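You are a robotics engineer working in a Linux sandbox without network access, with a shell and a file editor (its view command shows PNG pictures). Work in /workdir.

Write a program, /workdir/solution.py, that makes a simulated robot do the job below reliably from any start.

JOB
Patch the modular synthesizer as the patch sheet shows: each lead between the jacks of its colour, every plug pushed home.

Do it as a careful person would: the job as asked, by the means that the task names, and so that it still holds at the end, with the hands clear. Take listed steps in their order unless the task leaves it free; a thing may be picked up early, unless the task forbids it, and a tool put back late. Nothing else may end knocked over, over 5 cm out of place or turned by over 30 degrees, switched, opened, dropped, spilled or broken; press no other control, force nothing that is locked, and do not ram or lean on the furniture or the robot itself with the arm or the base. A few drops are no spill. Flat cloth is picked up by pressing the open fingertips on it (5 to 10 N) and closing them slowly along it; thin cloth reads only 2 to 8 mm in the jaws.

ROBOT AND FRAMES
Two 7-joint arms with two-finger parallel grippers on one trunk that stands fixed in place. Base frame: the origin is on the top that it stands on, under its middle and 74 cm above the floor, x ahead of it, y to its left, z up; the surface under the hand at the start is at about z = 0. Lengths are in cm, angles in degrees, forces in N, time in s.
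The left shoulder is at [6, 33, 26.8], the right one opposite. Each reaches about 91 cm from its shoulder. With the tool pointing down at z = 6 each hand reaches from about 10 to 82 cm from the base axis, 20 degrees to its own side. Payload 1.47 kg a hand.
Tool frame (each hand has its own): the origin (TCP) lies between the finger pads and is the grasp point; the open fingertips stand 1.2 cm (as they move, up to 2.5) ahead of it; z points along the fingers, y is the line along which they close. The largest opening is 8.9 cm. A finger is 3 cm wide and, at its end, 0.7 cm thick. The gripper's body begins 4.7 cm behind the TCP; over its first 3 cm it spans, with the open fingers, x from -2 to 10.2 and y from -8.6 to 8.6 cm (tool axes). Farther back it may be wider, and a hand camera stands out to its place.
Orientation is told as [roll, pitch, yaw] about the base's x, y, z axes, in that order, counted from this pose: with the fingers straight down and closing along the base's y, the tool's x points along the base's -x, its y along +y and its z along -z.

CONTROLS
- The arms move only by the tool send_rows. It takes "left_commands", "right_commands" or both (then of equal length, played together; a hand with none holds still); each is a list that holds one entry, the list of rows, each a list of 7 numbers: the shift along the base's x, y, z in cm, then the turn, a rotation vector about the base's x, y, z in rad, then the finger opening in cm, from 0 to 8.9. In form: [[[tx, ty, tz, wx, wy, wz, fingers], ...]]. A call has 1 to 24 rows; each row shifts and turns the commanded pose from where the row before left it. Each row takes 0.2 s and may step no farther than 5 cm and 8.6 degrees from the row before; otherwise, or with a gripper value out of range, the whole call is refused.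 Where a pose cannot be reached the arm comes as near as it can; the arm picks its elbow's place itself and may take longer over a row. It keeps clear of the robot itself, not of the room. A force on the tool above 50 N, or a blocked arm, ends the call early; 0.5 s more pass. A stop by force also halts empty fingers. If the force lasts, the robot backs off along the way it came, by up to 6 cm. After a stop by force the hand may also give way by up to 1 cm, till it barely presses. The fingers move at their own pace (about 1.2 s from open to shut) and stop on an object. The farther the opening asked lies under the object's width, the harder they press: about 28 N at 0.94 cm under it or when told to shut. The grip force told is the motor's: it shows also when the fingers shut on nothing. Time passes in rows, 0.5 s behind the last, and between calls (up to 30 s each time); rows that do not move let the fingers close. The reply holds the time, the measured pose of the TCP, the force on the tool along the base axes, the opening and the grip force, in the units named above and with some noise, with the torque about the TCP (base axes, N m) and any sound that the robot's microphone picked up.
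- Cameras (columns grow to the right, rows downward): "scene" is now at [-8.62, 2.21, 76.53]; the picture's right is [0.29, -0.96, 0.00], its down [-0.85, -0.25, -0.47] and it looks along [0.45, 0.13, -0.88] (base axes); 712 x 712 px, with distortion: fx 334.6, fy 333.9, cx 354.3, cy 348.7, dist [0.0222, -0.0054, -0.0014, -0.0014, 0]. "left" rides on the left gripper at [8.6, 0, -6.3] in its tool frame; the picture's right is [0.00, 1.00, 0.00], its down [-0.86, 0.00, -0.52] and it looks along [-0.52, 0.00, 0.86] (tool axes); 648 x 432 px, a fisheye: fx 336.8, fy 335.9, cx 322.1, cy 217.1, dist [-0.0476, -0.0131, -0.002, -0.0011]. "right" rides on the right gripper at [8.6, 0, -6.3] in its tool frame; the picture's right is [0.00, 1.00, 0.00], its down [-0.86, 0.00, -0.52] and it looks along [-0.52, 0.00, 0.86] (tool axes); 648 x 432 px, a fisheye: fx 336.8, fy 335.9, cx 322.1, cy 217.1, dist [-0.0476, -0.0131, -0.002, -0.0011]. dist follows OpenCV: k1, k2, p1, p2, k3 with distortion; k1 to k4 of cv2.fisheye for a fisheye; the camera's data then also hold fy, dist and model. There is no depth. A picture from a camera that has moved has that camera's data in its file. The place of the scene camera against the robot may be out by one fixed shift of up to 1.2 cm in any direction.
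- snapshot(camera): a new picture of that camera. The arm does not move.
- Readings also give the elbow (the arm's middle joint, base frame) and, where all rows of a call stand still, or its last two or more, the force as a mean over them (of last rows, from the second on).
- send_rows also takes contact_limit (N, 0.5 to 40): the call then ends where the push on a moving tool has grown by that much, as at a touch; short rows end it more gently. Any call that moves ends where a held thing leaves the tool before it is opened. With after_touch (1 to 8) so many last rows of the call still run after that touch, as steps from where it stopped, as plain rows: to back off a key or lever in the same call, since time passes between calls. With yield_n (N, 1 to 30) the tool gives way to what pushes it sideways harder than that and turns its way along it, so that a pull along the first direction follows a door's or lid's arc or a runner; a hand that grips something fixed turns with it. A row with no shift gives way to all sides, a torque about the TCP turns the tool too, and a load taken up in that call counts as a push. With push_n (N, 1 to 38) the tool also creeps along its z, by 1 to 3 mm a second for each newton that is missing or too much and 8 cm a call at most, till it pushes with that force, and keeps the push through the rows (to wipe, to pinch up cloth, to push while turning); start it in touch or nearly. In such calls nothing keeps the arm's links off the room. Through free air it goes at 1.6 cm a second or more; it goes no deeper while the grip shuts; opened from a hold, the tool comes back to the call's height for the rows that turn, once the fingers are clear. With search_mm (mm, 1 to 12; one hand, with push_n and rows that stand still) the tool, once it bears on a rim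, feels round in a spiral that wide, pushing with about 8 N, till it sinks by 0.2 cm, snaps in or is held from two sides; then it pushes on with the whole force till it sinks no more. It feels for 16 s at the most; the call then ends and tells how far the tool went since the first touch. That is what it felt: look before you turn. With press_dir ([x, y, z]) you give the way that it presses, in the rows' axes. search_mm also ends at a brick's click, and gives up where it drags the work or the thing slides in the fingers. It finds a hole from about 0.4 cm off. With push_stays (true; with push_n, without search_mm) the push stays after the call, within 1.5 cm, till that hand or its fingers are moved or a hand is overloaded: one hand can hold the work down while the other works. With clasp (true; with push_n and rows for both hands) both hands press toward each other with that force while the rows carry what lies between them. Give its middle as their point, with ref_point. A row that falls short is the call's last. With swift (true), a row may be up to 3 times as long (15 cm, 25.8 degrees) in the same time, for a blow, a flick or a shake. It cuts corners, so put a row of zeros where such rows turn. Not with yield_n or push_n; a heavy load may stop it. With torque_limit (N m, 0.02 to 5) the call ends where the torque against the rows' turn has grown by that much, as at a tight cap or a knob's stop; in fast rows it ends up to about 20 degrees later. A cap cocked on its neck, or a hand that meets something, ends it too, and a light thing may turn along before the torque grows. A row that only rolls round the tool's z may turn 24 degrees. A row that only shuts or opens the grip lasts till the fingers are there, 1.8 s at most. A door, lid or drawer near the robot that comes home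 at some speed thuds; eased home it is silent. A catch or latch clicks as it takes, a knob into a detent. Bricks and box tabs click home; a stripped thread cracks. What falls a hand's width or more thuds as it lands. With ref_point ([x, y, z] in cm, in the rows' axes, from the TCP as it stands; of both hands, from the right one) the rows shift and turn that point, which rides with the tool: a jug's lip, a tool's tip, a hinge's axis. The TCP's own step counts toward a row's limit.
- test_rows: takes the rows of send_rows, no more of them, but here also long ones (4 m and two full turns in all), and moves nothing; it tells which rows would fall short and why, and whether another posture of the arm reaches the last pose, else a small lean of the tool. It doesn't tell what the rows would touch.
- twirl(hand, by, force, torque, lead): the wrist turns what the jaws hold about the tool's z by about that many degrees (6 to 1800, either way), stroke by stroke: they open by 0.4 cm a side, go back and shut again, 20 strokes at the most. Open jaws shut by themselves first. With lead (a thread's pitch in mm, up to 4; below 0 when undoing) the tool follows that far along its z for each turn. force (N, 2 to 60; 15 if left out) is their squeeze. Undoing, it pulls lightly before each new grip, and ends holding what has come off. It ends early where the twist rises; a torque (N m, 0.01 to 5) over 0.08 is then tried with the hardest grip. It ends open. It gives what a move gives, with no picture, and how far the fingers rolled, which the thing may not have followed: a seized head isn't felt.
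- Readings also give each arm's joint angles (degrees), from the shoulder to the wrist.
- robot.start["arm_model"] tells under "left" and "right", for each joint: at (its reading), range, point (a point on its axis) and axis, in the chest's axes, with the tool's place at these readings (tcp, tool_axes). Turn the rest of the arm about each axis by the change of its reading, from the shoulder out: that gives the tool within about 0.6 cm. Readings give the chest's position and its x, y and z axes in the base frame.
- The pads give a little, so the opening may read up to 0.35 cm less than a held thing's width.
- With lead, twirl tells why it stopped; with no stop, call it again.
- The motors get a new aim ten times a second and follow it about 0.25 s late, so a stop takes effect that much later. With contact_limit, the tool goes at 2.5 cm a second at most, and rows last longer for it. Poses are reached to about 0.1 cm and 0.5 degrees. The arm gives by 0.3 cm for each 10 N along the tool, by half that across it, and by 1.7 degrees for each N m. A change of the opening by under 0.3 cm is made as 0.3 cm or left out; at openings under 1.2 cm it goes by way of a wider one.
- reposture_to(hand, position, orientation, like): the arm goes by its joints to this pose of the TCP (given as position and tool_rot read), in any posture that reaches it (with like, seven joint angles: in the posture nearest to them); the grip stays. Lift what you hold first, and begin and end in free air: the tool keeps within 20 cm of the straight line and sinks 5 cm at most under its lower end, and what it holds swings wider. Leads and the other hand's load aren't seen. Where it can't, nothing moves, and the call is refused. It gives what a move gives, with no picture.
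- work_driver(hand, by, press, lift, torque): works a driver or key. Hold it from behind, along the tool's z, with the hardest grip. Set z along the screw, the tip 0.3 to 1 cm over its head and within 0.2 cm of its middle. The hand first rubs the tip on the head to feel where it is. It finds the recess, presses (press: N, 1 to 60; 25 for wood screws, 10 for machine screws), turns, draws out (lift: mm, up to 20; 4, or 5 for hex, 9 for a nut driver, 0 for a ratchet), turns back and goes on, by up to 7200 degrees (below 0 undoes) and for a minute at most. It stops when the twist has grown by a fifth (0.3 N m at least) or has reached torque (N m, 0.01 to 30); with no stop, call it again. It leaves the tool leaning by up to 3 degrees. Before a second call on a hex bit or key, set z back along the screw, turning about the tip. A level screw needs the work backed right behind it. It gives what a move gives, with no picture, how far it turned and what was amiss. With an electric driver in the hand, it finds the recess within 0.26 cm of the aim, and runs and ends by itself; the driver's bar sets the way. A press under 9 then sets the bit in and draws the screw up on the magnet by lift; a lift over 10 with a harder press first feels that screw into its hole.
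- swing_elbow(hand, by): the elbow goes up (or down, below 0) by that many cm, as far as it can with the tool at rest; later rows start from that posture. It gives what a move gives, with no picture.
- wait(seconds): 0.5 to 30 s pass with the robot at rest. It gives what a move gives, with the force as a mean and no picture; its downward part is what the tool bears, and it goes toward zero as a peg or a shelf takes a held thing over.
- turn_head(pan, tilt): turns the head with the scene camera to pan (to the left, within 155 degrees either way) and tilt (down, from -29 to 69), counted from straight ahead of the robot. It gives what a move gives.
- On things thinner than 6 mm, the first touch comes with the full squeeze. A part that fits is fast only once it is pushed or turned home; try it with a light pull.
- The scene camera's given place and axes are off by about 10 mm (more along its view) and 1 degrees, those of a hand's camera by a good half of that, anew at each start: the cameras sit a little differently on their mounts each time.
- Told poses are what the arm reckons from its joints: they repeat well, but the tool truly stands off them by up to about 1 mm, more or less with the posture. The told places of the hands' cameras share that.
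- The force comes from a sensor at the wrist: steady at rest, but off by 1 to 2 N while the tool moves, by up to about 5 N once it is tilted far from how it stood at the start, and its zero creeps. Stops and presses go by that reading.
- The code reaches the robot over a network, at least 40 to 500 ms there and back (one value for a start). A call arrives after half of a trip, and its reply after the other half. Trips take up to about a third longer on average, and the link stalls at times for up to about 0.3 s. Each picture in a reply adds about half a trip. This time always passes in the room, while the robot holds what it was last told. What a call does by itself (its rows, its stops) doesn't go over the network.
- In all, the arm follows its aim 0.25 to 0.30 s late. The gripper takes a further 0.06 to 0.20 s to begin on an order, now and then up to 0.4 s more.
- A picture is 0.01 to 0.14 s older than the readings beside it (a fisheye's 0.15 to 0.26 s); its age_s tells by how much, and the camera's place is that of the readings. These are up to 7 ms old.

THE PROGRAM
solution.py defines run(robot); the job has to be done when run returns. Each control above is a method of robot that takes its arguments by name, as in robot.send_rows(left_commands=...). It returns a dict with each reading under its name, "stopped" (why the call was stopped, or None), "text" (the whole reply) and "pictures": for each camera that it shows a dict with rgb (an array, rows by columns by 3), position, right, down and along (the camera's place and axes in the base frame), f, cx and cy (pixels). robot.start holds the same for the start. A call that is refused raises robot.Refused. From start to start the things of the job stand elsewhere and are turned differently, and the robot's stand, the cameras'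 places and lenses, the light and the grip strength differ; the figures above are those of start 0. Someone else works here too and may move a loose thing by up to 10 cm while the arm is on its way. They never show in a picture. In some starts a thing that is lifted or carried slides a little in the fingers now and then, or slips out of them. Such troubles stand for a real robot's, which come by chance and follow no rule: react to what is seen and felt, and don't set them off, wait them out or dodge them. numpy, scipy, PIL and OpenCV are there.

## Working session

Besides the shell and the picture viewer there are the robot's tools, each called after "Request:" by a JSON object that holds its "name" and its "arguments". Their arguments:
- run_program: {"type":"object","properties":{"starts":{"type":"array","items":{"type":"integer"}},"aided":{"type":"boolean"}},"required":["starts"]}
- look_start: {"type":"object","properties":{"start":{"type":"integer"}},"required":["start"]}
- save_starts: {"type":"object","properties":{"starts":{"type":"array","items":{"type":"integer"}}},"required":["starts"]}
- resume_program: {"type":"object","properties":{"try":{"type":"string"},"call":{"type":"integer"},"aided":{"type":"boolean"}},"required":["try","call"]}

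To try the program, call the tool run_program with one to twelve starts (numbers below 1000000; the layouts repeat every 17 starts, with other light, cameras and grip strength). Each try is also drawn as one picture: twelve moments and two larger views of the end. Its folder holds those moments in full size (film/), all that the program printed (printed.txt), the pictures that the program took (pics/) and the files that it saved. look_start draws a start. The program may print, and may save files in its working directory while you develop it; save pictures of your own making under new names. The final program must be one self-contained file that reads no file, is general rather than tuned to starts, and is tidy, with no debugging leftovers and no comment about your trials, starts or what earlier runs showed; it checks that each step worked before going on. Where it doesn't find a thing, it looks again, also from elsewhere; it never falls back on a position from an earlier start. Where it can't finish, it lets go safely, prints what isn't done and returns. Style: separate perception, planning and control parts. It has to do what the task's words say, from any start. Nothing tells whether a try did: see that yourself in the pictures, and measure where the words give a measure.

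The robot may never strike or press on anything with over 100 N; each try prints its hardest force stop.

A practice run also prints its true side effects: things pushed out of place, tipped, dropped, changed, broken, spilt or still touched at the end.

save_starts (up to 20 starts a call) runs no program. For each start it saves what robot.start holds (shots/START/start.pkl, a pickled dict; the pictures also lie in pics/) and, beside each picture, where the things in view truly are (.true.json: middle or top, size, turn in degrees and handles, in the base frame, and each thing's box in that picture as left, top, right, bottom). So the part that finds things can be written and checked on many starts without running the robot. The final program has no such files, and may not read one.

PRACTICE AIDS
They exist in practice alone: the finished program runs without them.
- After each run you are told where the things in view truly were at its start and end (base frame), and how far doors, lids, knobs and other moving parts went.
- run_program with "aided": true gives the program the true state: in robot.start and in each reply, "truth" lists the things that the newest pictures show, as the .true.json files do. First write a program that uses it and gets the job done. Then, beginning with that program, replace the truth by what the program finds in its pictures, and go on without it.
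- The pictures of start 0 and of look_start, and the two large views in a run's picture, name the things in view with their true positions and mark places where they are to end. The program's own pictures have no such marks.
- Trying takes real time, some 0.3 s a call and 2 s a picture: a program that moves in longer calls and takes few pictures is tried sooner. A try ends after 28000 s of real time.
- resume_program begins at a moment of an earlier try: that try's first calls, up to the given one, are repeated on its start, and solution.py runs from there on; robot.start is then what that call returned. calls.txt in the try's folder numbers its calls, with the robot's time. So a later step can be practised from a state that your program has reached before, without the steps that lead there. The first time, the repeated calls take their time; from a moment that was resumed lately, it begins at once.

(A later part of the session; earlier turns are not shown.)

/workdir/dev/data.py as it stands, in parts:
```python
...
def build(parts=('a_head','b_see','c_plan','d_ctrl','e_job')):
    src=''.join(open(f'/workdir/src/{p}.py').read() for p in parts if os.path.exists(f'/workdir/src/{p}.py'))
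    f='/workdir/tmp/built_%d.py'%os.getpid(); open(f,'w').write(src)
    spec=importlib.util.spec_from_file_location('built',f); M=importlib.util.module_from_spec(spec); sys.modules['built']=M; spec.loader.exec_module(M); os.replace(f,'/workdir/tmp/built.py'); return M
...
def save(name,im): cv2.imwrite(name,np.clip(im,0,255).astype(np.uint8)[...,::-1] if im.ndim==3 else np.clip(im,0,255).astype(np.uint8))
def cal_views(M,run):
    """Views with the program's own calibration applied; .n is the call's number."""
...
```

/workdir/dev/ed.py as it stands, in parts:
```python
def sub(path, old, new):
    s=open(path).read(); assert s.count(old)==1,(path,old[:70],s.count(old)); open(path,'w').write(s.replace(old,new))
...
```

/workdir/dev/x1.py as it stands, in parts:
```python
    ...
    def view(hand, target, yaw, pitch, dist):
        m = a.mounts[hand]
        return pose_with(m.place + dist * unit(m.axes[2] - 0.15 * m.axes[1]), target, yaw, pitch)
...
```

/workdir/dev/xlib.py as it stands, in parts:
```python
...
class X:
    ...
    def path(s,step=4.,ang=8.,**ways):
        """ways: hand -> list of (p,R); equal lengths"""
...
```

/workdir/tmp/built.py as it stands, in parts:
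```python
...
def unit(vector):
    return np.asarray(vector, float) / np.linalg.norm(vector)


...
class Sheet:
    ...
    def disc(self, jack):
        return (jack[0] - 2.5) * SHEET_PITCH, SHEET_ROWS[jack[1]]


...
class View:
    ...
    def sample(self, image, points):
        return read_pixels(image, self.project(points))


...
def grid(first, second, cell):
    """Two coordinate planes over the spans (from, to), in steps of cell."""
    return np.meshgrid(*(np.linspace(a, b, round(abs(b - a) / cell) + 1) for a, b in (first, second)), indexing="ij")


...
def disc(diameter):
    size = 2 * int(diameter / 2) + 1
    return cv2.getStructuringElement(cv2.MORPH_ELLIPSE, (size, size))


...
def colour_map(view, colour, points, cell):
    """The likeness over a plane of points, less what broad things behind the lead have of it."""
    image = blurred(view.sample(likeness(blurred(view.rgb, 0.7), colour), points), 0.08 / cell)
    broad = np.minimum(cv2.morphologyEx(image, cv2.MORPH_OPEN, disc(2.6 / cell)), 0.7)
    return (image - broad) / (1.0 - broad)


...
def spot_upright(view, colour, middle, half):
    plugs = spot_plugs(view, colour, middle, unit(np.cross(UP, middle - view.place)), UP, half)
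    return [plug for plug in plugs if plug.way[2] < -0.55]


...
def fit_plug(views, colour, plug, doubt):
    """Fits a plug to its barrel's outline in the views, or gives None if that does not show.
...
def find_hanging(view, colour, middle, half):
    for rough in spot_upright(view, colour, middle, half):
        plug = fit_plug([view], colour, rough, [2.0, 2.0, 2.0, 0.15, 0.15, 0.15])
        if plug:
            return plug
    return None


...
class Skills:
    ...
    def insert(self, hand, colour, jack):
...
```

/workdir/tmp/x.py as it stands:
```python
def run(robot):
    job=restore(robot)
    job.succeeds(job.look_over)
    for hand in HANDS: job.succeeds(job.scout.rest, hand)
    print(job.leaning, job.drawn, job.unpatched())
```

```bash
cd /workdir; cat src/c_plan.py
```

```text
# =============================================================================
# Planning
# =============================================================================

class ArmModel:
    """An arm's kinematics, and the joint motion that follows a row of poses."""

    # For each ball on the arm, from the wrist to the stand: its link, how far along that it is, and its radius.
    LINK_BALLS = (np.repeat(np.arange(4), (6, 3, 5, 7)), np.concatenate([np.linspace(0, 1, n) for n in (6, 3, 5, 7)]),
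                  np.repeat([6.5, 7.0, 7.5, 6.3], (6, 3, 5, 7)))

    def __init__(self, start, hand):
        model = start["arm_model"][hand]
        chest, axes = np.array(start["chest position"]), np.array(start["chest axes"])
        self.side = SIDE[hand]
        self.zero, self.limits = np.array(model["at"]), np.array(model["range"])
        self.points = np.array(model["point"]) @ axes + chest
        self.axes = np.array([unit(axis) for axis in np.array(model["axis"]) @ axes])
        self.tcp = np.array(model["tcp"]) @ axes + chest
        self.tool = Rotation.from_matrix((np.array(model["tool_axes"]) @ axes).T).as_matrix()

    def forward(self, joints):
        """The tool's place and axes, and a point and the axis of each joint."""
        turns = Rotation.from_rotvec(self.axes * np.radians(joints - self.zero)[:, None]).as_matrix()
        spin, shift = np.eye(3), np.zeros(3)
        points, axes = np.zeros((7, 3)), np.zeros((7, 3))
        for i in range(7):
            points[i], axes[i] = spin @ self.points[i] + shift, spin @ self.axes[i]
            spin = spin @ turns[i]
            shift = points[i] - spin @ self.points[i]
        return spin @ self.tcp + shift, spin @ self.tool, points, axes

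    def reach(self, pose, joints, locked=(), steps=12):
        """The nearest joint angles that give the pose, or None."""
        goal = tool_axes(pose)
        low, high = self.limits[:, 0] + 1.0, self.limits[:, 1] - 1.0
        for _ in range(steps):
            place, tool, points, axes = self.forward(joints)
            off = goal @ tool.T
            twist = 0.5 * np.array([off[2, 1] - off[1, 2], off[0, 2] - off[2, 0], off[1, 0] - off[0, 1]])
            error = np.r_[pose[:3] - place, 20.0 * twist]
            if np.linalg.norm(error) < 0.1:
                return joints
            jacobian = np.r_[np.cross(axes, place - points).T, 20.0 * axes.T]
            jacobian[:, list(locked)] = 0.0
            for _ in range(2):
                step = jacobian.T @ np.linalg.solve(jacobian @ jacobian.T + np.eye(6), error)
                jacobian[:, ((joints <= low) & (step < 0)) | ((joints >= high) & (step > 0))] = 0.0
            step *= min(1.0, 0.25 / (np.abs(step).max() + 1e-9))
            joints = np.clip(joints + np.degrees(step), low, high)
        return None

    def balls(self, joints, shape):
        """Balls (x, y, z, radius) that cover the hand, the forearm, the rest of the arm and the motors beside that."""
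        place, tool, points, axes = self.forward(joints)
        shoulder, elbow, wrist = points[1], points[3], points[5]
        bend = wrist + 0.65 * axes[4] * ((elbow - wrist) @ axes[4])
        corners = np.array([wrist, bend, elbow, shoulder, shoulder * [1.0, 1.0, 0.0]])
        link, share, radius = self.LINK_BALLS
        arm = np.column_stack([corners[link] + share[:, None] * (corners[link + 1] - corners[link]), radius])
        motors = arm[link == 2] - 6.0 * self.side * np.c_[np.linspace(axes[3], axes[1], 5), np.zeros(5)]
        return np.column_stack([shape[:, :3] @ tool.T + place, shape[:, 3]]), arm[link < 2], arm[link >= 2], motors


def hand_balls(opening, held=None):
    """Balls (x, y, z, radius) in the tool frame that cover a hand and its plug, whose tail is the last."""
    half, knuckle = opening / 2, 4.5 + 0.31 * opening
    one_side = [(x, half + 0.35, z, 0.35) for x in (-1.15, 0.0, 1.15) for z in (2.08, 1.2)]
    one_side += [(x, half + 0.65, z, 0.7) for x in (-0.85, 0.85) for z in (0.2, -1.0)]
    one_side += [(0.0, half + 1.0, -2.3, 1.6), (0.0, (half + 1.0 + knuckle) / 2, -3.4, 1.6),
                 (0.0, knuckle, -4.4, 1.7), (0.0, 3.0, -6.9, 2.5), (0.0, 2.1, -10.0, 3.3),
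                 (-4.3, 0.6, -9.8, 1.9), (-4.3, 0.6, -11.0, 1.9)]
    one_side += [(x, 1.25, z, 0.4) for x, z in ((9.75, -5.7), (10.9, -7.75), (7.7, -7.05), (8.85, -9.0))]
    balls = one_side + [(x, -y, z, r) for x, y, z, r in one_side]
    balls += [(0.0, 0.0, -6.9, 2.5), (9.3, 0.0, -7.4, 1.7), (6.8, 0.0, -9.0, 1.6), (4.5, 0.0, -9.8, 1.6),
              (0.0, 0.0, -14.0, 4.3), (0.0, 0.0, -18.0, 4.6), (0.0, -5.3, -17.0, 1.8),
              (0.0, 0.0, -22.0, 5.0), (0.0, 0.0, -26.0, 5.3)]
    if held is not None:
        balls += [(*held.behind(-0.9), 0.5), (*held.behind(0.4), 0.6), (*held.behind(BARREL + TAIL), 0.3)]
    return np.array(balls)


class Room:
    """What the arms have to keep clear of, as boxes."""

    def __init__(self):
        self.boxes = {}
        self.put("table", [40.0, 0.0, -10.0], np.eye(3), [100.0, 200.0, 10.0])
        self.put("mast", [-2.0, 0.0, 35.0], np.eye(3), [6.0, 5.0, 35.0])
        self.put("head", [-5.0, 1.0, 76.0], np.eye(3), [9.0, 9.0, 8.0])

    def put(self, name, middle, axes, half):
        self.boxes[name] = (np.asarray(middle, float), axes, np.asarray(half, float))

    @contextlib.contextmanager
    def having(self, name, *box):
        self.put(name, *box)
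        try:
            yield
        finally:
            del self.boxes[name]

    def put_synth(self, panel, filled):
        axes = turn(panel.yaw)
        self.boxes = {name: box for name, box in self.boxes.items() if name not in JACKS}
        self.put("case", panel.point(2.6, 0.0, -PANEL_HEIGHT / 2), axes, [7.1, 18.0, PANEL_HEIGHT / 2])
        for column in range(6):
            self.put(f"knob {column}", panel.knob(column), axes, [1.1, 1.1, KNOB_HEIGHT + 0.3])
        for jack in filled:
            self.put(jack, panel.jack(jack), axes, [BARREL_R, BARREL_R, BARREL + TAIL + 0.5])

    def put_sheet(self, sheet):
        width, height = SHEET_SIZE
        axes = np.c_[sheet.back, sheet.right, sheet.up]
        self.put("sheet", sheet.point(0.0, height / 2) + 4.0 * sheet.back, axes, [5.0, width / 2 + 1, height / 2 + 1])
        self.put("wall", sheet.foot + 40.0 * heading(0.0), np.eye(3), [20.0, 200.0, 150.0])

    def clearance(self, balls, without=()):
        middles, axes, halves = (np.array(part) for part in
                                 zip(*(box for name, box in self.boxes.items() if name not in without)))
        beyond = np.abs((balls[None, :, :3] - middles[:, None]) @ axes) - halves[:, None]
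        distance = np.linalg.norm(np.maximum(beyond, 0.0), axis=2) + np.minimum(beyond.max(axis=2), 0.0)
        return distance.min(axis=0) - balls[:, 3]


def sampled(starts, ways, speed=4.0):
    """Poses, one a row, that lead each hand through its waypoints in step with the other."""
    poses = {hand: [starts[hand]] for hand in ways}
    legs = len(next(iter(ways.values())))
    for leg in range(legs):
        moves = {hand: ways[hand][leg] - poses[hand][-1] for hand in ways}
        rows = max(max(np.linalg.norm(m[:3]) / speed, np.linalg.norm(m[3:]) / 8.2) for m in moves.values())
        steps = np.ones(max(1, int(np.ceil(rows))))
        if rows > 2.5:
            steps = np.r_[[0.3, 0.7] if leg == 0 else [1.0], steps[2:], [0.7, 0.3] if leg == legs - 1 else [1.0]]
        for hand in ways:
            poses[hand] += list(poses[hand][-1] + np.outer(np.cumsum(steps) / steps.sum(), moves[hand]))
    return poses


def calmed(poses):
    """The poses averaged over the time of one swing of a hanging lead, so that it is left without any."""
    padded = np.pad(poses, ((4, 4), (0, 0)), "edge")
    return list(np.mean([padded[k:len(padded) - 4 + k] for k in range(5)], axis=0))


def gaps(balls, others):
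    return (cdist(balls[:, :3], others[:, :3]) - others[:, 3]).min(axis=1) - balls[:, 3]


class HandState:
    def __init__(self, pose, joints, opening, held):
        self.pose, self.joints, self.opening, self.held = pose, joints, opening, held
        self.shape = hand_balls(max(opening, 2 * BARREL_R), held)


def changed(state, hand, **changes):
    now = {name: getattr(state[hand], name) for name in ("pose", "joints", "opening", "held")}
    return {**state, hand: HandState(**{**now, **changes})}


class Planner:
    """Tries motions out on the arms' models. A state maps each hand to a HandState."""

    SPAN = 23.0  # how far apart the tails of a lead's plugs may be with slack in its cable

    def __init__(self, start):
        self.models = {hand: ArmModel(start, hand) for hand in HANDS}
        self.room = Room()
        self.anchor = None  # the tail of the plug that is home, while the lead's other plug is not

    def clearances(self, state, joints, moving, without=()):
        parts = {hand: self.models[hand].balls(joints[hand], state[hand].shape) for hand in HANDS}
        found = []
        for hand in moving:
            tool, forearm, rest, motors = parts[hand]
            outer, other = np.r_[tool, forearm], np.vstack(parts[OTHER[hand]])
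            found += [self.room.clearance(outer, without), gaps(tool, rest), gaps(np.r_[outer, motors], other) - 1.0]
        tails = [parts[hand][0][-1, :3] for hand in HANDS if state[hand].held] + [self.anchor]
        if len(tails) > 1 and tails[1] is not None:
            found.append([self.SPAN - np.linalg.norm(tails[0] - tails[1])])
        return np.concatenate(found)

    def fits(self, hand_state, pose, without=()):
        """Whether the hand itself has room at a pose."""
        balls = np.c_[hand_state.shape[:, :3] @ tool_axes(pose).T + pose[:3], hand_state.shape[:, 3]]
        return self.room.clearance(balls, without).min() >= 0.0

    def trial(self, state, ways, margin=0.0, without=()):
        """The state after the ways, or None if they are not free. What is tight at first may stay as tight."""
        poses = sampled({hand: state[hand].pose for hand in ways}, ways, 3.0)
        joints = {hand: state[hand].joints for hand in HANDS}
        needed = np.minimum(self.clearances(state, joints, ways, without) - 0.3, margin)
        for row in range(1, len(next(iter(poses.values())))):
            for hand in ways:
                joints[hand] = self.models[hand].reach(poses[hand][row], joints[hand])
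                if joints[hand] is None:
                    return None
            if np.any(self.clearances(state, joints, ways, without) < needed):
                return None
        for hand in ways:
            state = changed(state, hand, pose=ways[hand][-1], joints=joints[hand])
        return state

    def upright(self, hand, pose, locked=(2,)):
        """Joint angles for a pose with the elbow over the line from shoulder to wrist, or None."""
        model = self.models[hand]
        out = bearing(pose[:3] - 24.0 * tool_axes(pose)[:, 2] - model.points[0])
        guess = [-SIDE[hand] * out, 0.0, 0.0, 100.0, 0.0, 70.0, -SIDE[hand] * wrapped(out - pose[3] - 180.0)]
        return model.reach(pose, np.clip(guess, *model.limits.T), locked, steps=40)

    def promising(self, state, goals):
        """Whether the hands could be at the goals at all."""
        if not all(self.fits(state[hand], goal) for hand, goal in goals.items()):
            return False
        joints = {hand: self.upright(hand, goals[hand], ()) if hand in goals else state[hand].joints for hand in HANDS}
        return all(each is not None for each in joints.values()) and self.clearances(state, joints, goals).min() > -3.0

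    def swing(self, state, hand, pose):
        """The state with the arm upright at a pose, if it can turn its joints straight there."""
        goal = self.upright(hand, pose)
        if goal is None:
            return None
        joints = {each: state[each].joints for each in HANDS}
        for joints[hand] in np.linspace(joints[hand], goal, 20)[1:]:
            if self.clearances(state, joints, [hand]).min() < 3.0:
                return None
        return changed(state, hand, pose=pose, joints=goal)

    def elbow_rise(self, state, hand):
        """How far the elbow has room to go up with the hand at rest."""
        joints = {each: state[each].joints for each in HANDS}
        needed = np.minimum(self.clearances(state, joints, [hand]) - 0.3, 1.5)
        joints[hand] = self.upright(hand, state[hand].pose)
        if joints[hand] is None or np.any(self.clearances(state, joints, [hand]) < needed):
            return 0.0
        now, raised = (self.models[hand].forward(each)[2][3, 2] for each in (state[hand].joints, joints[hand]))
        return raised - now

    def wound(self, state, hand, goal):
        """The goal, with its yaw counted the way round that the wrist can turn."""
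        base, now = self.models[hand].points[0], state[hand]
        swing = wrapped(bearing(goal[:3] - base) - bearing(now.pose[:3] - base))
        options = wrapped(goal[3] - now.pose[3]) + np.array([0.0, -360.0, 360.0])
        wrist = now.joints[6] + SIDE[hand] * (options - swing)
        return np.r_[goal[:3], now.pose[3] + options[np.abs(wrist).argmin()], goal[4]]

    def routes(self, state, goals):
        """Ways to the goals, the simplest first."""
        starts = {hand: state[hand].pose for hand in goals}

        def over(hand, rise):
            height = max(starts[hand][2], goals[hand][2]) + rise
            return [np.r_[pose[:2], height, pose[3:]] for pose in (starts[hand], goals[hand])] + [goals[hand]]

        yield {hand: [goals[hand]] for hand in goals}
        for rise in (0.0, 6.0, 14.0):
            yield {hand: over(hand, rise) for hand in goals}
        for ahead, aside in ((8.0, 0.0), (0.0, 8.0), (0.0, 22.0)):
            yield {hand: [shifted((starts[hand] + goals[hand]) / 2, [ahead, SIDE[hand] * aside, 4.0]), goals[hand]]
                   for hand in goals}
        if len(goals) == 2:
            for rise, first in itertools.product((0.0, 12.0), HANDS):
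                second = OTHER[first]
                yield {first: over(first, rise) + [goals[first]] * 3, second: [starts[second]] * 3 + over(second, rise)}

    def route(self, state, goals, then=lambda after: True):
        """A free way to the goals after which `then` holds, and the state after it; or None."""
        if not self.promising(state, goals):
            return None
        goals = {hand: self.wound(state, hand, goal) for hand, goal in goals.items()}
        for margin in (1.5, 0.2):
            for ways in self.routes(state, goals):
                after = self.trial(state, ways, margin)
                if after:
                    return (ways, after) if then(after) else None
        return None

    def approach(self, state, hand, pose, then=lambda after: True):
        """As route, for an empty hand that may first swing to a pose higher up: (that pose or None, ways)."""
        found = self.route(state, {hand: pose}, then)
        if found:
            return None, found[0]
        high = backed(np.r_[pose[:2], max(pose[2] + 6.0, 24.0), pose[3], pose[4] / 2], 8.0)
        swung = self.swing(state, hand, high)
        found = swung and self.route(swung, {hand: pose}, then)
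        return (high, found[0]) if found else None


# ---- Grips and poses --------------------------------------------------------

STAGE_HEIGHT, PICK_HEIGHT, HANG_HEIGHT, HANG_DROP = 7.0, 5.0, 46.5, 30.8
PICK_OPENING, TAKE_OPENING, RELEASE_OPENING = 2.5, 3.2, 2.2
CABLE_GRIPS = np.array([[0.0, 0.0, 1.2], [0.0, 0.0, 1.75], [-0.8, 0.0, 1.6], [0.8, 0.0, 1.6]])
ROCK, STAND_GAP = 5.0, 8.5
TAKE_LEANS = np.array([55.0, 40.0, 70.0, 25.0, 85.0])
LEANS = (15.0, 30.0, 0.0, 45.0, -15.0, 60.0, -30.0, 80.0, -50.0, 100.0, 125.0, 150.0)


def slanted(slant):
    cos, sin, _ = heading(slant)
    return np.array([sin, 0.0, cos])


def standoff(grip):
    """How far the barrel's front stands ahead of the fingers."""
    return min((grip.front - corner) @ grip.way for corner in (HEEL, TOE))


def is_usable(grip):
    """Whether a plug that is held so can be plugged in."""
    return (15.0 < grip.slant < 42.0 and 0.0 < standoff(grip) < 1.7
            and (grip.front - HEEL) @ slanted(grip.slant + 90.0) > 0.2)


def upright_grip(slant=32.0):
    """The grip on a plug that hangs or stands, with its cable clear of the gripper's body."""
    way, start = slanted(slant), np.array([-0.2, 0.0, TOE[2]])
    return Plug(start + way * ((TOE - start) @ way + 0.6), way)


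def lying_grip(slant):
    """The grip on a lying plug when the lower corner of the fingertips is just off the ground."""
    corner, up = (HEEL, slanted(slant + 90.0)) if slant > 0 else (TOE, slanted(slant - 90.0))
    return Plug(corner + np.interp(abs(slant), (30.0, 90.0), (2.1, 2.8)) * slanted(slant) + 0.43 * up, slanted(slant))


def lean_along(plug, yaw):
    return np.degrees(np.arctan2(-plug.way @ heading(yaw), -plug.way[2]))


def grasp_pose(plug, grip, yaw):
    """The pose at a yaw in which a plug lies in the fingers as the grip tells."""
    return pose_with(grip.front, plug.squeezed(heading(yaw + 90.0)).front, yaw, lean_along(plug, yaw) - grip.slant)


def pick_pose(plug, grip):
    return grasp_pose(plug, grip, bearing(-plug.way * np.sign(grip.slant)))


def over_jack(grip, place, height, lean):
    """The pose with the held plug upright, its tip so high over a place, and the hand leaning that way."""
    return pose_with(grip.tip, place + height * UP, 180.0 + lean, -grip.slant)


def backed(pose, distance):
    return shifted(pose, -distance * tool_axes(pose)[:, 2])


def viewing(mount, target, yaw, pitch, distance):
    """The pose in which a hand camera sees the target a little above its picture's middle."""
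    return pose_with(mount.place + distance * unit(mount.axes[2] - 0.15 * mount.axes[1]), target, yaw, pitch)


def waiting(hand, panel):
    """Where an empty hand is out of the other's way, and ready to take a hanging plug."""
    return np.array([34.0, panel.middle[1] + (12.0 if hand == "left" else -55.0), 32.0, 180.0 + 45.0 * SIDE[hand], -15.0])


def viewpoints(plug, yaw):
    """Two poses from which a hanging plug shows before it is taken at this yaw."""
    pose, back, aside = grasp_pose(Plug(plug.front, -UP), upright_grip(), yaw), -heading(yaw), heading(yaw + 90.0)
    return [shifted(pose, 7.0 * back + 5.0 * aside + 6.0 * UP), shifted(pose, 5.0 * back - 5.0 * aside + 5.0 * UP)]


def search_offsets(yaw):
    """Places round a jack to try the pin at, reaching farthest where the grip is known least."""
    cells = [(0.2 * (along + 0.5 * (across % 2)), 0.17 * across) for along in range(-3, 4) for across in range(-1, 2)]
    cells.sort(key=lambda cell: np.hypot(cell[0], 2.2 * cell[1]))
    return [along * heading(yaw) + across * heading(yaw + 90.0) for along, across in cells[:13]]


# ---- Plans for the steps of the job -----------------------------------------

def chosen(plans, failures):
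    """One of the plans, another one after each failure; None if there is none."""
    plans = list(itertools.islice(plans, failures + 1))
    return plans[failures % len(plans)] if plans else None


def lead_order(patch):
    """The colours so ordered that no plug stands behind a jack, where the hand is, when that is filled."""
    def blocked(order):
        turn_of = {jack: place for place, colour in enumerate(order) for jack in patch[colour]}
        return sum(turn_of[column, 0] < turn_of.get((column, 1), -1) for column, row in turn_of if row == 0)

    return min(itertools.permutations(sorted(patch)), key=blocked)


def pick_plans(planner, state, plugs, panel):
    """Ways to pick up one of the plugs, those with a usable grip first: (hand, plug, grip, approach)."""
    for slant, plug in itertools.product((30.0, 36.0, 40.0, 60.0, 90.0, -90.0), plugs):
        grip = lying_grip(slant)
        for hand in sorted(HANDS, key=lambda hand: SIDE[hand] * (panel.middle[1] - plug.front[1])):
            ready, pose = changed(state, hand, opening=PICK_OPENING), pick_pose(plug, grip)
            approach = planner.fits(ready[hand], pose) and planner.approach(
                ready, hand, shifted(pose, PICK_HEIGHT * UP),
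                lambda after: planner.trial(after, {hand: [shifted(after[hand].pose, -PICK_HEIGHT * UP)]}))
            if approach:
                yield hand, plug, grip, approach
                break


def hang_plans(planner, state, holder, panel):
    """Ways to lift a lead clear and hold it up beside the synthesizer: (ways, state after them)."""
    now = state[holder].pose
    for (ahead, aside), yaw in itertools.product(((33.0, 33.0), (38.0, 30.0), (29.0, 36.0)), (160.0, 210.0, 120.0, 185.0)):
        goal = planner.wound(state, holder, np.array([ahead, panel.middle[1] - aside, HANG_HEIGHT, yaw, 0.0]))
        if not planner.promising(state, {holder: goal}):
            continue
        for lifted_at, turned in itertools.product((30.0, 37.0), (0.5, 0.8, 0.2)):
            lifted = np.r_[max(now[0], lifted_at), now[1], HANG_HEIGHT, now[3] + turned * (goal[3] - now[3]), 0.0]
            after = planner.trial(state, {holder: [lifted, goal]}, 1.0)
            if after:
                yield {holder: [lifted, goal]}, after
                break


def free_plug(pose, grip):
    """The plug that should hang from a hand at this pose."""
    return Plug(pose[:3] + 4.0 * np.sign(grip.slant) * heading(pose[3]) - HANG_DROP * UP, -UP)


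def hanging_cable(room, plug):
    return room.having("cable", plug.behind(BARREL) + 10.0 * UP, np.eye(3), [0.8, 0.8, 14.0])


def reach_for(planner, state, taker, plug, yaw):
    """The opening for taking a hanging plug at a yaw and the way to it, with the hand under its cable; or None."""
    lean = lean_along(plug, yaw)
    grip = upright_grip(np.clip(33.0 + lean, 33.0, 39.0))
    opening = TAKE_OPENING + 3.5 * abs(plug.way @ heading(yaw + 90.0))
    step = 4.5 * heading(yaw)
    found = lean < 12.0 and planner.route(
        changed(state, taker, opening=opening), {taker: shifted(grasp_pose(plug, grip, yaw), -step)},
        lambda after: planner.trial(after, {taker: [shifted(after[taker].pose, step)]}, 0.5, ["cable"]))
    return (opening, found[0][taker] + [shifted(found[1][taker].pose, step)]) if found else None


def sighting_plan(planner, state, taker, plug):
    """The yaw at which a hanging plug can be seen and then taken, and the approach to the first look; or None."""
    state = changed(state, taker, opening=TAKE_OPENING)
    with hanging_cable(planner.room, plug):
        for yaw in 180.0 + SIDE[taker] * TAKE_LEANS:
            first, second = viewpoints(plug, yaw)
            approach = planner.approach(state, taker, first, lambda seeing: planner.route(
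                seeing, {taker: second}, lambda after: reach_for(planner, after, taker, plug, yaw)))
            if approach:
                return yaw, approach
    return None


def take_plan(planner, state, taker, plug, yaw):
    """As reach_for, at the nearest yaw that suits how the plug hangs."""
    with hanging_cable(planner.room, plug):
        yaws = sorted(180.0 + SIDE[taker] * TAKE_LEANS, key=lambda other: abs(other - yaw))
        return next(filter(None, (reach_for(planner, state, taker, plug, other) for other in yaws)), None)


def insertion_plans(planner, state, hand, place):
    """Ways that bring the held plug over a jack, and the lead's other plug along if that is held too."""
    grip, partner = state[hand].held, OTHER[hand]
    depth = STAGE_HEIGHT + PIN - max(0.0, 0.5 - standoff(grip))

    def goes_home(after):
        home = shifted(after[hand].pose, -depth * UP)
        return planner.trial(changed(after, hand, held=None, opening=RELEASE_OPENING), {hand: [home, backed(home, 5.0)]})

    released = changed(state, hand, held=None, opening=RELEASE_OPENING)[hand]
    for lean in LEANS:
        goals = [{hand: over_jack(grip, place, STAGE_HEIGHT, SIDE[hand] * lean)}]
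        rocked = pose_with(grip.tip, place + (STAGE_HEIGHT - depth + 0.4) * UP, goals[0][hand][3], -grip.slant - ROCK)
        if not (planner.fits(released, shifted(goals[0][hand], -depth * UP)) and planner.fits(released, rocked)):
            continue
        if state[partner].held:
            goals = [{**goals[0], partner: over_jack(state[partner].held, place + 17.0 * heading(SIDE[partner] * way),
                                                     10.0, SIDE[partner] * outward)}
                     for way, outward in ((90.0, 30.0), (90.0, 50.0), (110.0, 65.0), (70.0, 15.0))]
        found = next(filter(None, (planner.route(state, each, goes_home) for each in goals)), None)
        if found:
            yield found[0]


def unplug_plan(planner, state, hand, jack, place):
    """The pose in which to grip a plug that is home, and the approach to it; or None."""
    state = changed(state, hand, opening=RELEASE_OPENING)
    for lean in LEANS:
        pose = grasp_pose(Plug(place, -UP), upright_grip(), 180.0 + SIDE[hand] * lean)
        approach = planner.fits(state[hand], pose, [jack]) and planner.approach(
            state, hand, backed(pose, 7.0),
            lambda after: planner.trial(after, {hand: [backed(after[hand].pose, -7.0)]}, without=[jack]))
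        if approach:
            return pose, approach
    return None


def stand_gap(planner, points):
    """How near the points come to the axis of an arm's stand."""
    return cdist(points[:, :2], [model.points[0, :2] for model in planner.models.values()]).min()


def drawing_arc(cable, station, panel):
    """Places that take a point of a cable over the line between its tails and behind it, with some slack left."""
    span, along = np.linalg.norm(cable[-1] - cable[0]), unit(cable[-1] - cable[0])
    near, far = station - 4.0, CABLE - station - 4.0
    aside = max(0.0, (span ** 2 + near ** 2 - far ** 2) / (2 * span))
    back = np.cross(UP, along) * np.sign(np.cross(UP, along) @ heading(panel.yaw))
    return [cable[0] + aside * along + np.sqrt(max(near ** 2 - aside ** 2, 0.0)) * (cos * back + sin * UP)
            for cos, sin, _ in map(heading, (110.0, 70.0, 30.0))]


def met_by_fingers(points, radius, pose, opening):
    """Whether any of the balls gets between the fingers, and whether any gets under them, on their way to a pose."""
    along, across, ahead = ((points - pose[:3]) @ tool_axes(pose)).T
    outside, beyond = np.maximum(np.abs(along) - TOE[0], ahead - TOE[2]), np.abs(across) - opening / 2
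    return np.any((outside < 0.0) & (beyond < 0.0)), np.any((outside < radius + 0.1) & (np.abs(beyond - 0.45) < 0.6 + radius))


def pinches(cable, others):
    """Ways to set the fingers over a cable: (cable from its nearer end, station, grip, pose, opening).

    Those come first that are far along the cable, hold it deep and meet no other cable."""
    def dense(*cables):
        return np.vstack([part for each in cables for part in (each, (each[1:] + each[:-1]) / 2)])

    own, rest, found = dense(cable), dense(*others, cable[:0]), []
    plugs = np.array([each[end] + rise * UP for each in (cable, *others) for end in (0, -1) for rise in range(-3, 2)])
    for grip, askew, pitch, opening, cable, station in itertools.product(
            CABLE_GRIPS, (0.0, -25.0, 25.0), (-25.0, -10.0, -40.0), (3.2, 2.2), (cable, cable[::-1]), range(7, 15)):
        way = unit(cable[station + 2] - cable[station - 2])
        pose = pose_with(grip, cable[station], bearing(way) + askew, pitch)
        if not (abs(way @ tool_axes(pose)[:, 2]) > 0.85 or met_by_fingers(own, 0.25, pose, opening)[1]
                or any(met_by_fingers(plugs, BARREL_R, pose, opening))):
            cost = np.dot(met_by_fingers(rest, 0.25, pose, opening), (7.0, 1.5)) + 3.0 * grip[2] - min(station, 13)
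            found.append((cost, (cable, station, grip, pose, opening)))
    return [pinch for _, pinch in sorted(found, key=lambda item: item[0])]


def drawing_plans(planner, state, cable, others, panel):
    """Ways to draw a cable back from the arm's stand: (hand, opening, way to it, poses from the grip on)."""
    for (cable, station, grip, pose, opening), hand in itertools.product(pinches(cable, others), HANDS):
        swing = wrapped(bearing(cable[-1] - cable[0]) - pose[3])
        arc = list(zip([cable[station], *drawing_arc(cable, station, panel)], (0.0, 0.4, 0.7, 1.0)))

        def pull(yaw):
            return [pose_with(grip, point, yaw + swing * share, pose[4]) for point, share in arc]

        def can_pull(after):
            poses = pull(after[hand].pose[3])
            return planner.trial(after, {hand: poses + [backed(poses[-1], 13.0)]})

        ready = changed(state, hand, opening=opening)
        found = (stand_gap(planner, pose[None]) > 10.3 and all(planner.fits(ready[hand], each) for each in pull(pose[3]))
                 and planner.promising(ready, {hand: pose}) and planner.route(ready, {hand: backed(pose, 7.0)}, can_pull))
        if found:
            yield hand, opening, found[0][hand], pull(found[1][hand].pose[3])


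def widest_opening(planner, state, hand):
    """How far a hand has room to open where it is."""
    joints = {each: state[each].joints for each in HANDS}
    return next((opening for opening in (7.0, 5.5, 4.0)
                 if planner.clearances(changed(state, hand, opening=opening), joints, [hand]).min() > 0.0), 2.2)
```

```bash
cd /workdir; python dev/notes.py 027_start77 280 310 | cut -c1-230; cat dev/data.py | head -60; cat dev/replay.py; cat tmp/t3.py
```

```text
import pickle, glob, cv2, numpy as np, importlib.util, sys, os
from scipy.spatial.transform import Rotation
def build(parts=('a_head','b_see','c_plan','d_ctrl','e_job')):
    src=''.join(open(f'/workdir/src/{p}.py').read() for p in parts if os.path.exists(f'/workdir/src/{p}.py'))
    f='/workdir/tmp/built_%d.py'%os.getpid(); open(f,'w').write(src)
    spec=importlib.util.spec_from_file_location('built',f); M=importlib.util.module_from_spec(spec); sys.modules['built']=M; spec.loader.exec_module(M); os.replace(f,'/workdir/tmp/built.py'); return M
def load_log(run):
    log=pickle.load(open(run+'/log.pkl','rb')); files=sorted(glob.glob(run+'/pics/*.png'),key=lambda f:int(f.split('/')[-1].split('_')[0]))
    q={c:[f for f in files if f.endswith(c+'.png')] for c in('left','right','scene')}
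    for n,kw,d in log:
        for c,p in d.get('pictures',{}).items():
            p['file']=q[c].pop(0); p['rgb']=cv2.imread(p['file'])[...,::-1].copy()
    return log
def frame(r,h): return np.array(r[h+'_position'],float),Rotation.from_euler('xyz',r[h+'_tool_rot'],degrees=True).as_matrix()*[-1,1,-1]
def views(M,run):
    log=load_log(run); st=log[0][2]; now=st; out=[]
    mounts={h:M.Mount.told(st['pictures'][h],*frame(st,h)) for h in M.HANDS}
    for n,kw,d in log[1:]:
        if 'left_position' in d: now=d
        if n=='snapshot':
            c=kw['camera']; p=d['pictures'][c]
            v=M.View(p,np.ones(3)) if c=='scene' else M.View(p,np.ones(3),mounts[c],frame(now,c))
            v.cam=c; v.file=p['file']; v.truth=d.get('truth'); v.now=now; v.pic=p; out.append(v)
    return out,mounts,log
def save(name,im): cv2.imwrite(name,np.clip(im,0,255).astype(np.uint8)[...,::-1] if im.ndim==3 else np.clip(im,0,255).astype(np.uint8))
def cal_views(M,run):
    """Views with the program's own calibration applied; .n is the call's number."""
    V,mounts,log=views(M,run); notes=pickle.load(open(run+'/notes.pkl','rb'))
    last=[n for n in notes if 'mounts' in n]; last=max(last,key=lambda n:n['n1'])
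    idx=[i for i,(n,kw,d) in enumerate(log) if n=='snapshot']
    for v,i in zip(V,idx):
        v.n=i
        if v.cam!='scene': v.remount(M.Mount(*last['mounts'][v.cam][1:])); v.rgb*=np.float32(last['gains'][v.cam])
    return {v.n:v for v in V},notes,log
def resumed_views(M,run,base):
    """Views of a resumed experiment, with the base run's calibration."""
    log=pickle.load(open(run+'/log.pkl','rb')); notes=pickle.load(open(base+'/notes.pkl','rb'))
    last=max([n for n in notes if 'mounts' in n],key=lambda n:n['n1']); files=sorted(glob.glob(run+'/pics/*.png'),key=lambda f:int(f.split('/')[-1].split('_')[0]))
    out=[]; now=None
    for n,kw,d in log[1:]:
        if 'left_position' in d: now=d
        if n=='snapshot': out.append((kw['camera'],d,now))
    V=[]
    for (c,d,now),f in zip(out,files[-len(out):]):
        p=d['pictures'][c]; p['rgb']=cv2.imread(f)[...,::-1].copy()
        v=M.View(p,np.ones(3)) if c=='scene' else M.View(p,last['gains'][c],M.Mount(*last['mounts'][c][1:]),frame(now,c)); v.file=f; v.truth=d.get('truth'); V.append(v)
    panel=M.Panel(*[n for n in notes if n['name']=='place_synth'][-1]['args'][1][1:])
    return V,panel
PATCH={'red':[(0,0),(2,1)],'yellow':[(0,1),(3,0)],'green':[(2,0),(4,0)],'blue':[(3,1),(5,0)],'purple':[(4,1),(5,1)]}
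def draw_cables(M,V,panel,cables,name):
    col={'red':(255,0,0),'yellow':(200,170,0),'green':(0,160,0),'blue':(0,0,255),'purple':(170,0,200)}
    ims=[]
    for v in V:
        im=np.clip(v.rgb,0,255).astype(np.uint8).copy()
        for c,P in cables.items():
            for p in v.project(P[::max(1,len(P)//40)]): cv2.circle(im,(int(round(p[0])),int(round(p[1]))),1,(255,255,255),-1)
        ims.append(im)
    im=np.full((432,648,3),255,np.uint8); s=10
    top=lambda p:(int(210-(p[1]-panel.middle[1])*s),int(150-(p[0]-panel.middle[0])*s)); side=lambda p:(int(550+(p[0]-panel.middle[0])*s),int(420-p[2]*s))
    cv2.circle(im,top([6,33]),46,(0,0,0),1); cv2.rectangle(im,side([1.4,0,0]),side([10.6,0,26]),(0,0,0),1)
"""replay.py RUN CALL LAST: repeats the logged calls after CALL and tells the synth's true place after each"""
import sys,pickle,subprocess
run,call,last=sys.argv[1],int(sys.argv[2]),int(sys.argv[3])
log=pickle.load(open(run+'/log.pkl','rb'))
import numpy as np
def pl(x):
    if isinstance(x,np.ndarray): return x.tolist()
    if isinstance(x,np.generic): return x.item()
    if isinstance(x,(list,tuple)): return [pl(y) for y in x]
    if isinstance(x,dict): return {k:pl(v) for k,v in x.items()}
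    return x
calls=[(i,log[i][0],pl(log[i][1])) for i in range(call+1,last+1)]
open('tmp/x.py','w').write('''
CALLS=%r
def run(robot):
    for i,n,kw in CALLS:
        r=getattr(robot,n)(**kw)
        if n in('snapshot','test_rows'): continue
        robot.snapshot(camera='scene')
        print(i,n,r['t'],r['left_position'],r['left_ft_force'],r['stopped'],[(t['centre'],t['yaw']) for t in robot.truth if 'synthesizer' in t['name']])
'''%(calls,))
subprocess.run(['python','dev/resume.py',run,str(call),'tmp/x.py'])
import sys,time; sys.path.insert(0,'dev'); from data import *
np.set_printoptions(precision=1,suppress=True,linewidth=220)
M=build(); V,notes,log=cal_views(M,sys.argv[1]); n=[x for x in notes if x['name']=='inspect'][int(sys.argv[2])]
panel=M.Panel(*[x for x in notes if x['name']=='place_synth' and x['n0']<=n['n0']][-1]['args'][1][1:]); V=[v for k,v in V.items() if n['n0']<k<=n['n1']]
panel=M.refind_panel(V,panel)
C={c:M.trace_cable(V,c,np.array([panel.tail(j) for j in js]))[0] for c,js in PATCH.items()}; C={c:v for c,v in C.items() if v is not None}
pickle.dump((C,panel.middle,panel.yaw),open('tmp/cables.pkl','wb'))
for c,v in C.items():
    d=np.linalg.norm(v[:,:2]-[6,33],axis=1); print(c,round(d.min(),1),v[d.argmin()],end='; ')
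print()
for c in sys.argv[3:]: print(c); print(C[c][::2].T)
draw_cables(M,V,panel,C,'tmp/m.png')Traceback (most recent call last):
  File "/workdir/dev/notes.py", line 14, in <module>
    for n in pickle.load(open(run+'/notes.pkl','rb')):
                         ~~~~^^^^^^^^^^^^^^^^^^^^^^^
FileNotFoundError: [Errno 2] No such file or directory: '027_start77/notes.pkl'
```

```bash
cd /workdir; python dev/notes.py runs/027_start77 280 310 | cut -c1-260; cat > tmp/t6.py <<'E'
import sys; sys.path.insert(0,'dev'); from data import *
np.set_printoptions(precision=2,suppress=True,linewidth=220)
M=build(); V,notes,log=cal_views(M,'runs/027_start77')
ims=[]
for n in notes:
    if n['name']=='find_hanging' and 290<n['n0']<330:
        v=V[n['n0']]; middle=n['args'][2]; print(n['n0'],middle,n.get('out'))
        cell=0.1; a,b=M.grid((-10,10),(-10,10),cell); first=M.unit(np.cross(M.UP,middle-v.place)); pts=middle+a[...,None]*first+b[...,None]*M.UP
        im=M.colour_map(v,'green',pts,cell); rgb=v.sample(v.rgb,pts)
        thick=cv2.morphologyEx(im,cv2.MORPH_OPEN,M.disc(0.9/cell))
        print(len(M.spot_upright(v,'green',middle,10.0)), thick.max())
        ims.append(np.concatenate([np.rot90(rgb),np.rot90(np.dstack([im*255]*3)),np.rot90(np.dstack([thick*255]*3))],1))
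save('tmp/m.png',cv2.resize(np.concatenate(ims[:3],0),None,fx=1.5,fy=1.5))
E
python tmp/t6.py
```

```text
281 292 t574+22 pick (,green) -> None
281 284 t574+6 find_lead (,green) -> (Pl[24.37 -1.38  1.05][-0.99  0.14 -0.  ],Pl[24.89  2.57  1.05][-0.99  0.13 -0.  ])
281 281 t574+0 search_pose () -> [34.96 -4.2  18.22  0.   35.  ]
291 291 t594+0 barrel_ends (,green) -> (0.04,0.52)
292 298 t596+17 take_other_end (,right,green) -> Mishap('the free green plug does not show hanging still')
292 294 t596+10 hang (,right) -> None
295 298 t610+3 sight (,left,green) -> Mishap('the free green plug does not show hanging still')
296 296 t610+0 find_hanging (,green) -> None
298 298 t613+0 find_hanging (,green) -> None
298 308 t613+22 take_other_end (,right,green) -> None
298 300 t613+7 hang (,right) -> None
301 306 t623+7 sight (,left,green) -> Pl[29.1  -8.77 15.28][ 0.08  0.08 -0.99]
302 302 t623+0 find_hanging (,green) -> Pl[ 27.39 -10.23  14.19][ 0.02  0.02 -1.  ]
304 304 t626+0 find_hanging (,green) -> Pl[ 28.79 -10.01  14.86][-0.06 -0.46 -0.89]
304 304 t626+0 triangulate (green) -> Pl[29.1  -8.77 15.28][ 0.07  0.06 -1.  ]
306 306 t629+0 find_hanging (,green) -> Pl[ 27.26 -10.32  14.13][-0.02 -0.   -1.  ]
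306 306 t629+0 triangulate (green) -> Pl[29.1  -8.77 15.28][ 0.08  0.08 -0.99]
308 325 t635+33 insert (,right,green,(4,0)) -> None
310 310 t639+0 barrel_ends (,green) -> (0.04,-0.14)
310 316 t639+12 enter (,right) -> None
296 [29.22 -5.06 16.98] None
0 0.4096251
298 [29.22 -5.06 16.98] None
0 0.6346694
302 [29.56 -8.45 17.04] ('Plug', array([ 27.39, -10.23,  14.19]), array([ 0.02,  0.02, -1.  ]))
1 0.3903566
304 [ 27.36 -10.26  15.54] ('Plug', array([ 28.79, -10.01,  14.86]), array([-0.06, -0.46, -0.89]))
1 0.68256575
306 [29.   -8.86 16.63] ('Plug', array([ 27.26, -10.32,  14.13]), array([-0.02, -0.  , -1.  ]))
1 0.5668621
```

View /workdir/tmp/m.png

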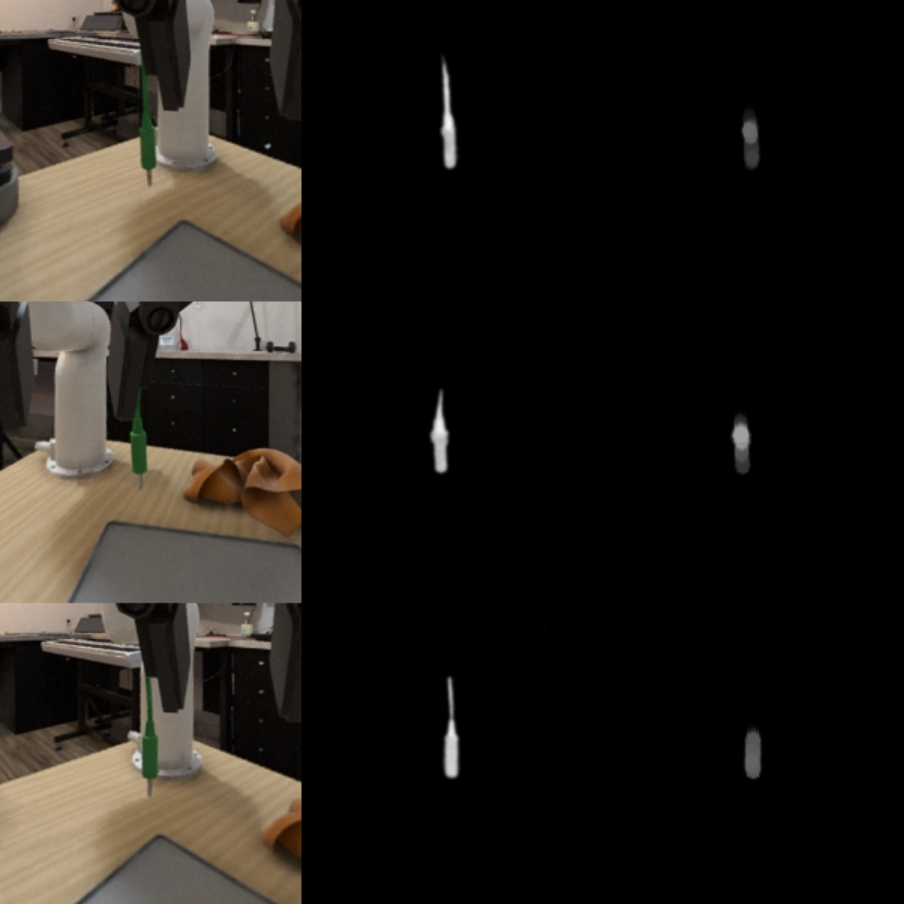

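```bash
cd /workdir; cat dev/ed.py; python - <<'E'
import sys; sys.path.insert(0,'dev'); from ed import *
sub(B,'''    for rough in spot_upright(view, colour, middle, half):
        plug = fit_plug([view], colour, rough, [2.0, 2.0, 2.0, 0.15, 0.15, 0.15])
        if plug:
            return plug
    return None
''','''    """The plug of a colour that hangs near a place, or somewhat farther or nearer; or None."""
    for share in (1.0, 1.25, 0.8):
        for rough in spot_upright(view, colour, view.place + share * (middle - view.place), half):
            plug = fit_plug([view], colour, rough, [2.0, 2.0, 2.0, 0.15, 0.15, 0.15])
            if plug:
                return plug
    return None
''')
E
cat > tmp/t6.py <<'E'
import sys; sys.path.insert(0,'dev'); from data import *
np.set_printoptions(precision=2,suppress=True,linewidth=220)
M=build()
for run in sorted(glob.glob('runs/027_start*')):
    try: V,notes,log=cal_views(M,run)
    except Exception as e: print(run,'skip'); continue
    k=0;bad=0
    for n in notes:
        if n['name']=='find_hanging':
            v=V[n['n0']]; k+=1
            if n.get('out') is None:
                p=M.find_hanging(v,n['args'][1],n['args'][2],10.0); print(run,n['n0'],n['args'][1],None if p is None else (p.front,p.way))
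    print(run,k)
E
python tmp/t6.py
```

```text
def sub(path, old, new):
    s=open(path).read(); assert s.count(old)==1,(path,old[:70],s.count(old)); open(path,'w').write(s.replace(old,new))
def between(path, start, end, new):
    s=open(path).read(); assert s.count(start)==1,(path,start,s.count(start)); i=s.index(start); j=s.index(end,i+1) if end else len(s); open(path,'w').write(s[:i]+new+s[j:])
A,B,C,D,E_='/workdir/src/a_head.py','/workdir/src/b_see.py','/workdir/src/c_plan.py','/workdir/src/d_ctrl.py','/workdir/src/e_job.py'
runs/027_start68 16
runs/027_start70 16
runs/027_start71 15
runs/027_start73 18
runs/027_start74 15
runs/027_start75 15
runs/027_start77 296 green (array([24.28, -8.99, 12.92]), array([ 0.01, -0.03, -1.  ]))
runs/027_start77 298 green (array([26.55, -9.98, 13.09]), array([ 0.01, -0.08, -1.  ]))
runs/027_start77 17
runs/027_start79 15
runs/027_start82 15
runs/027_start83 15
runs/027_start84 15
```

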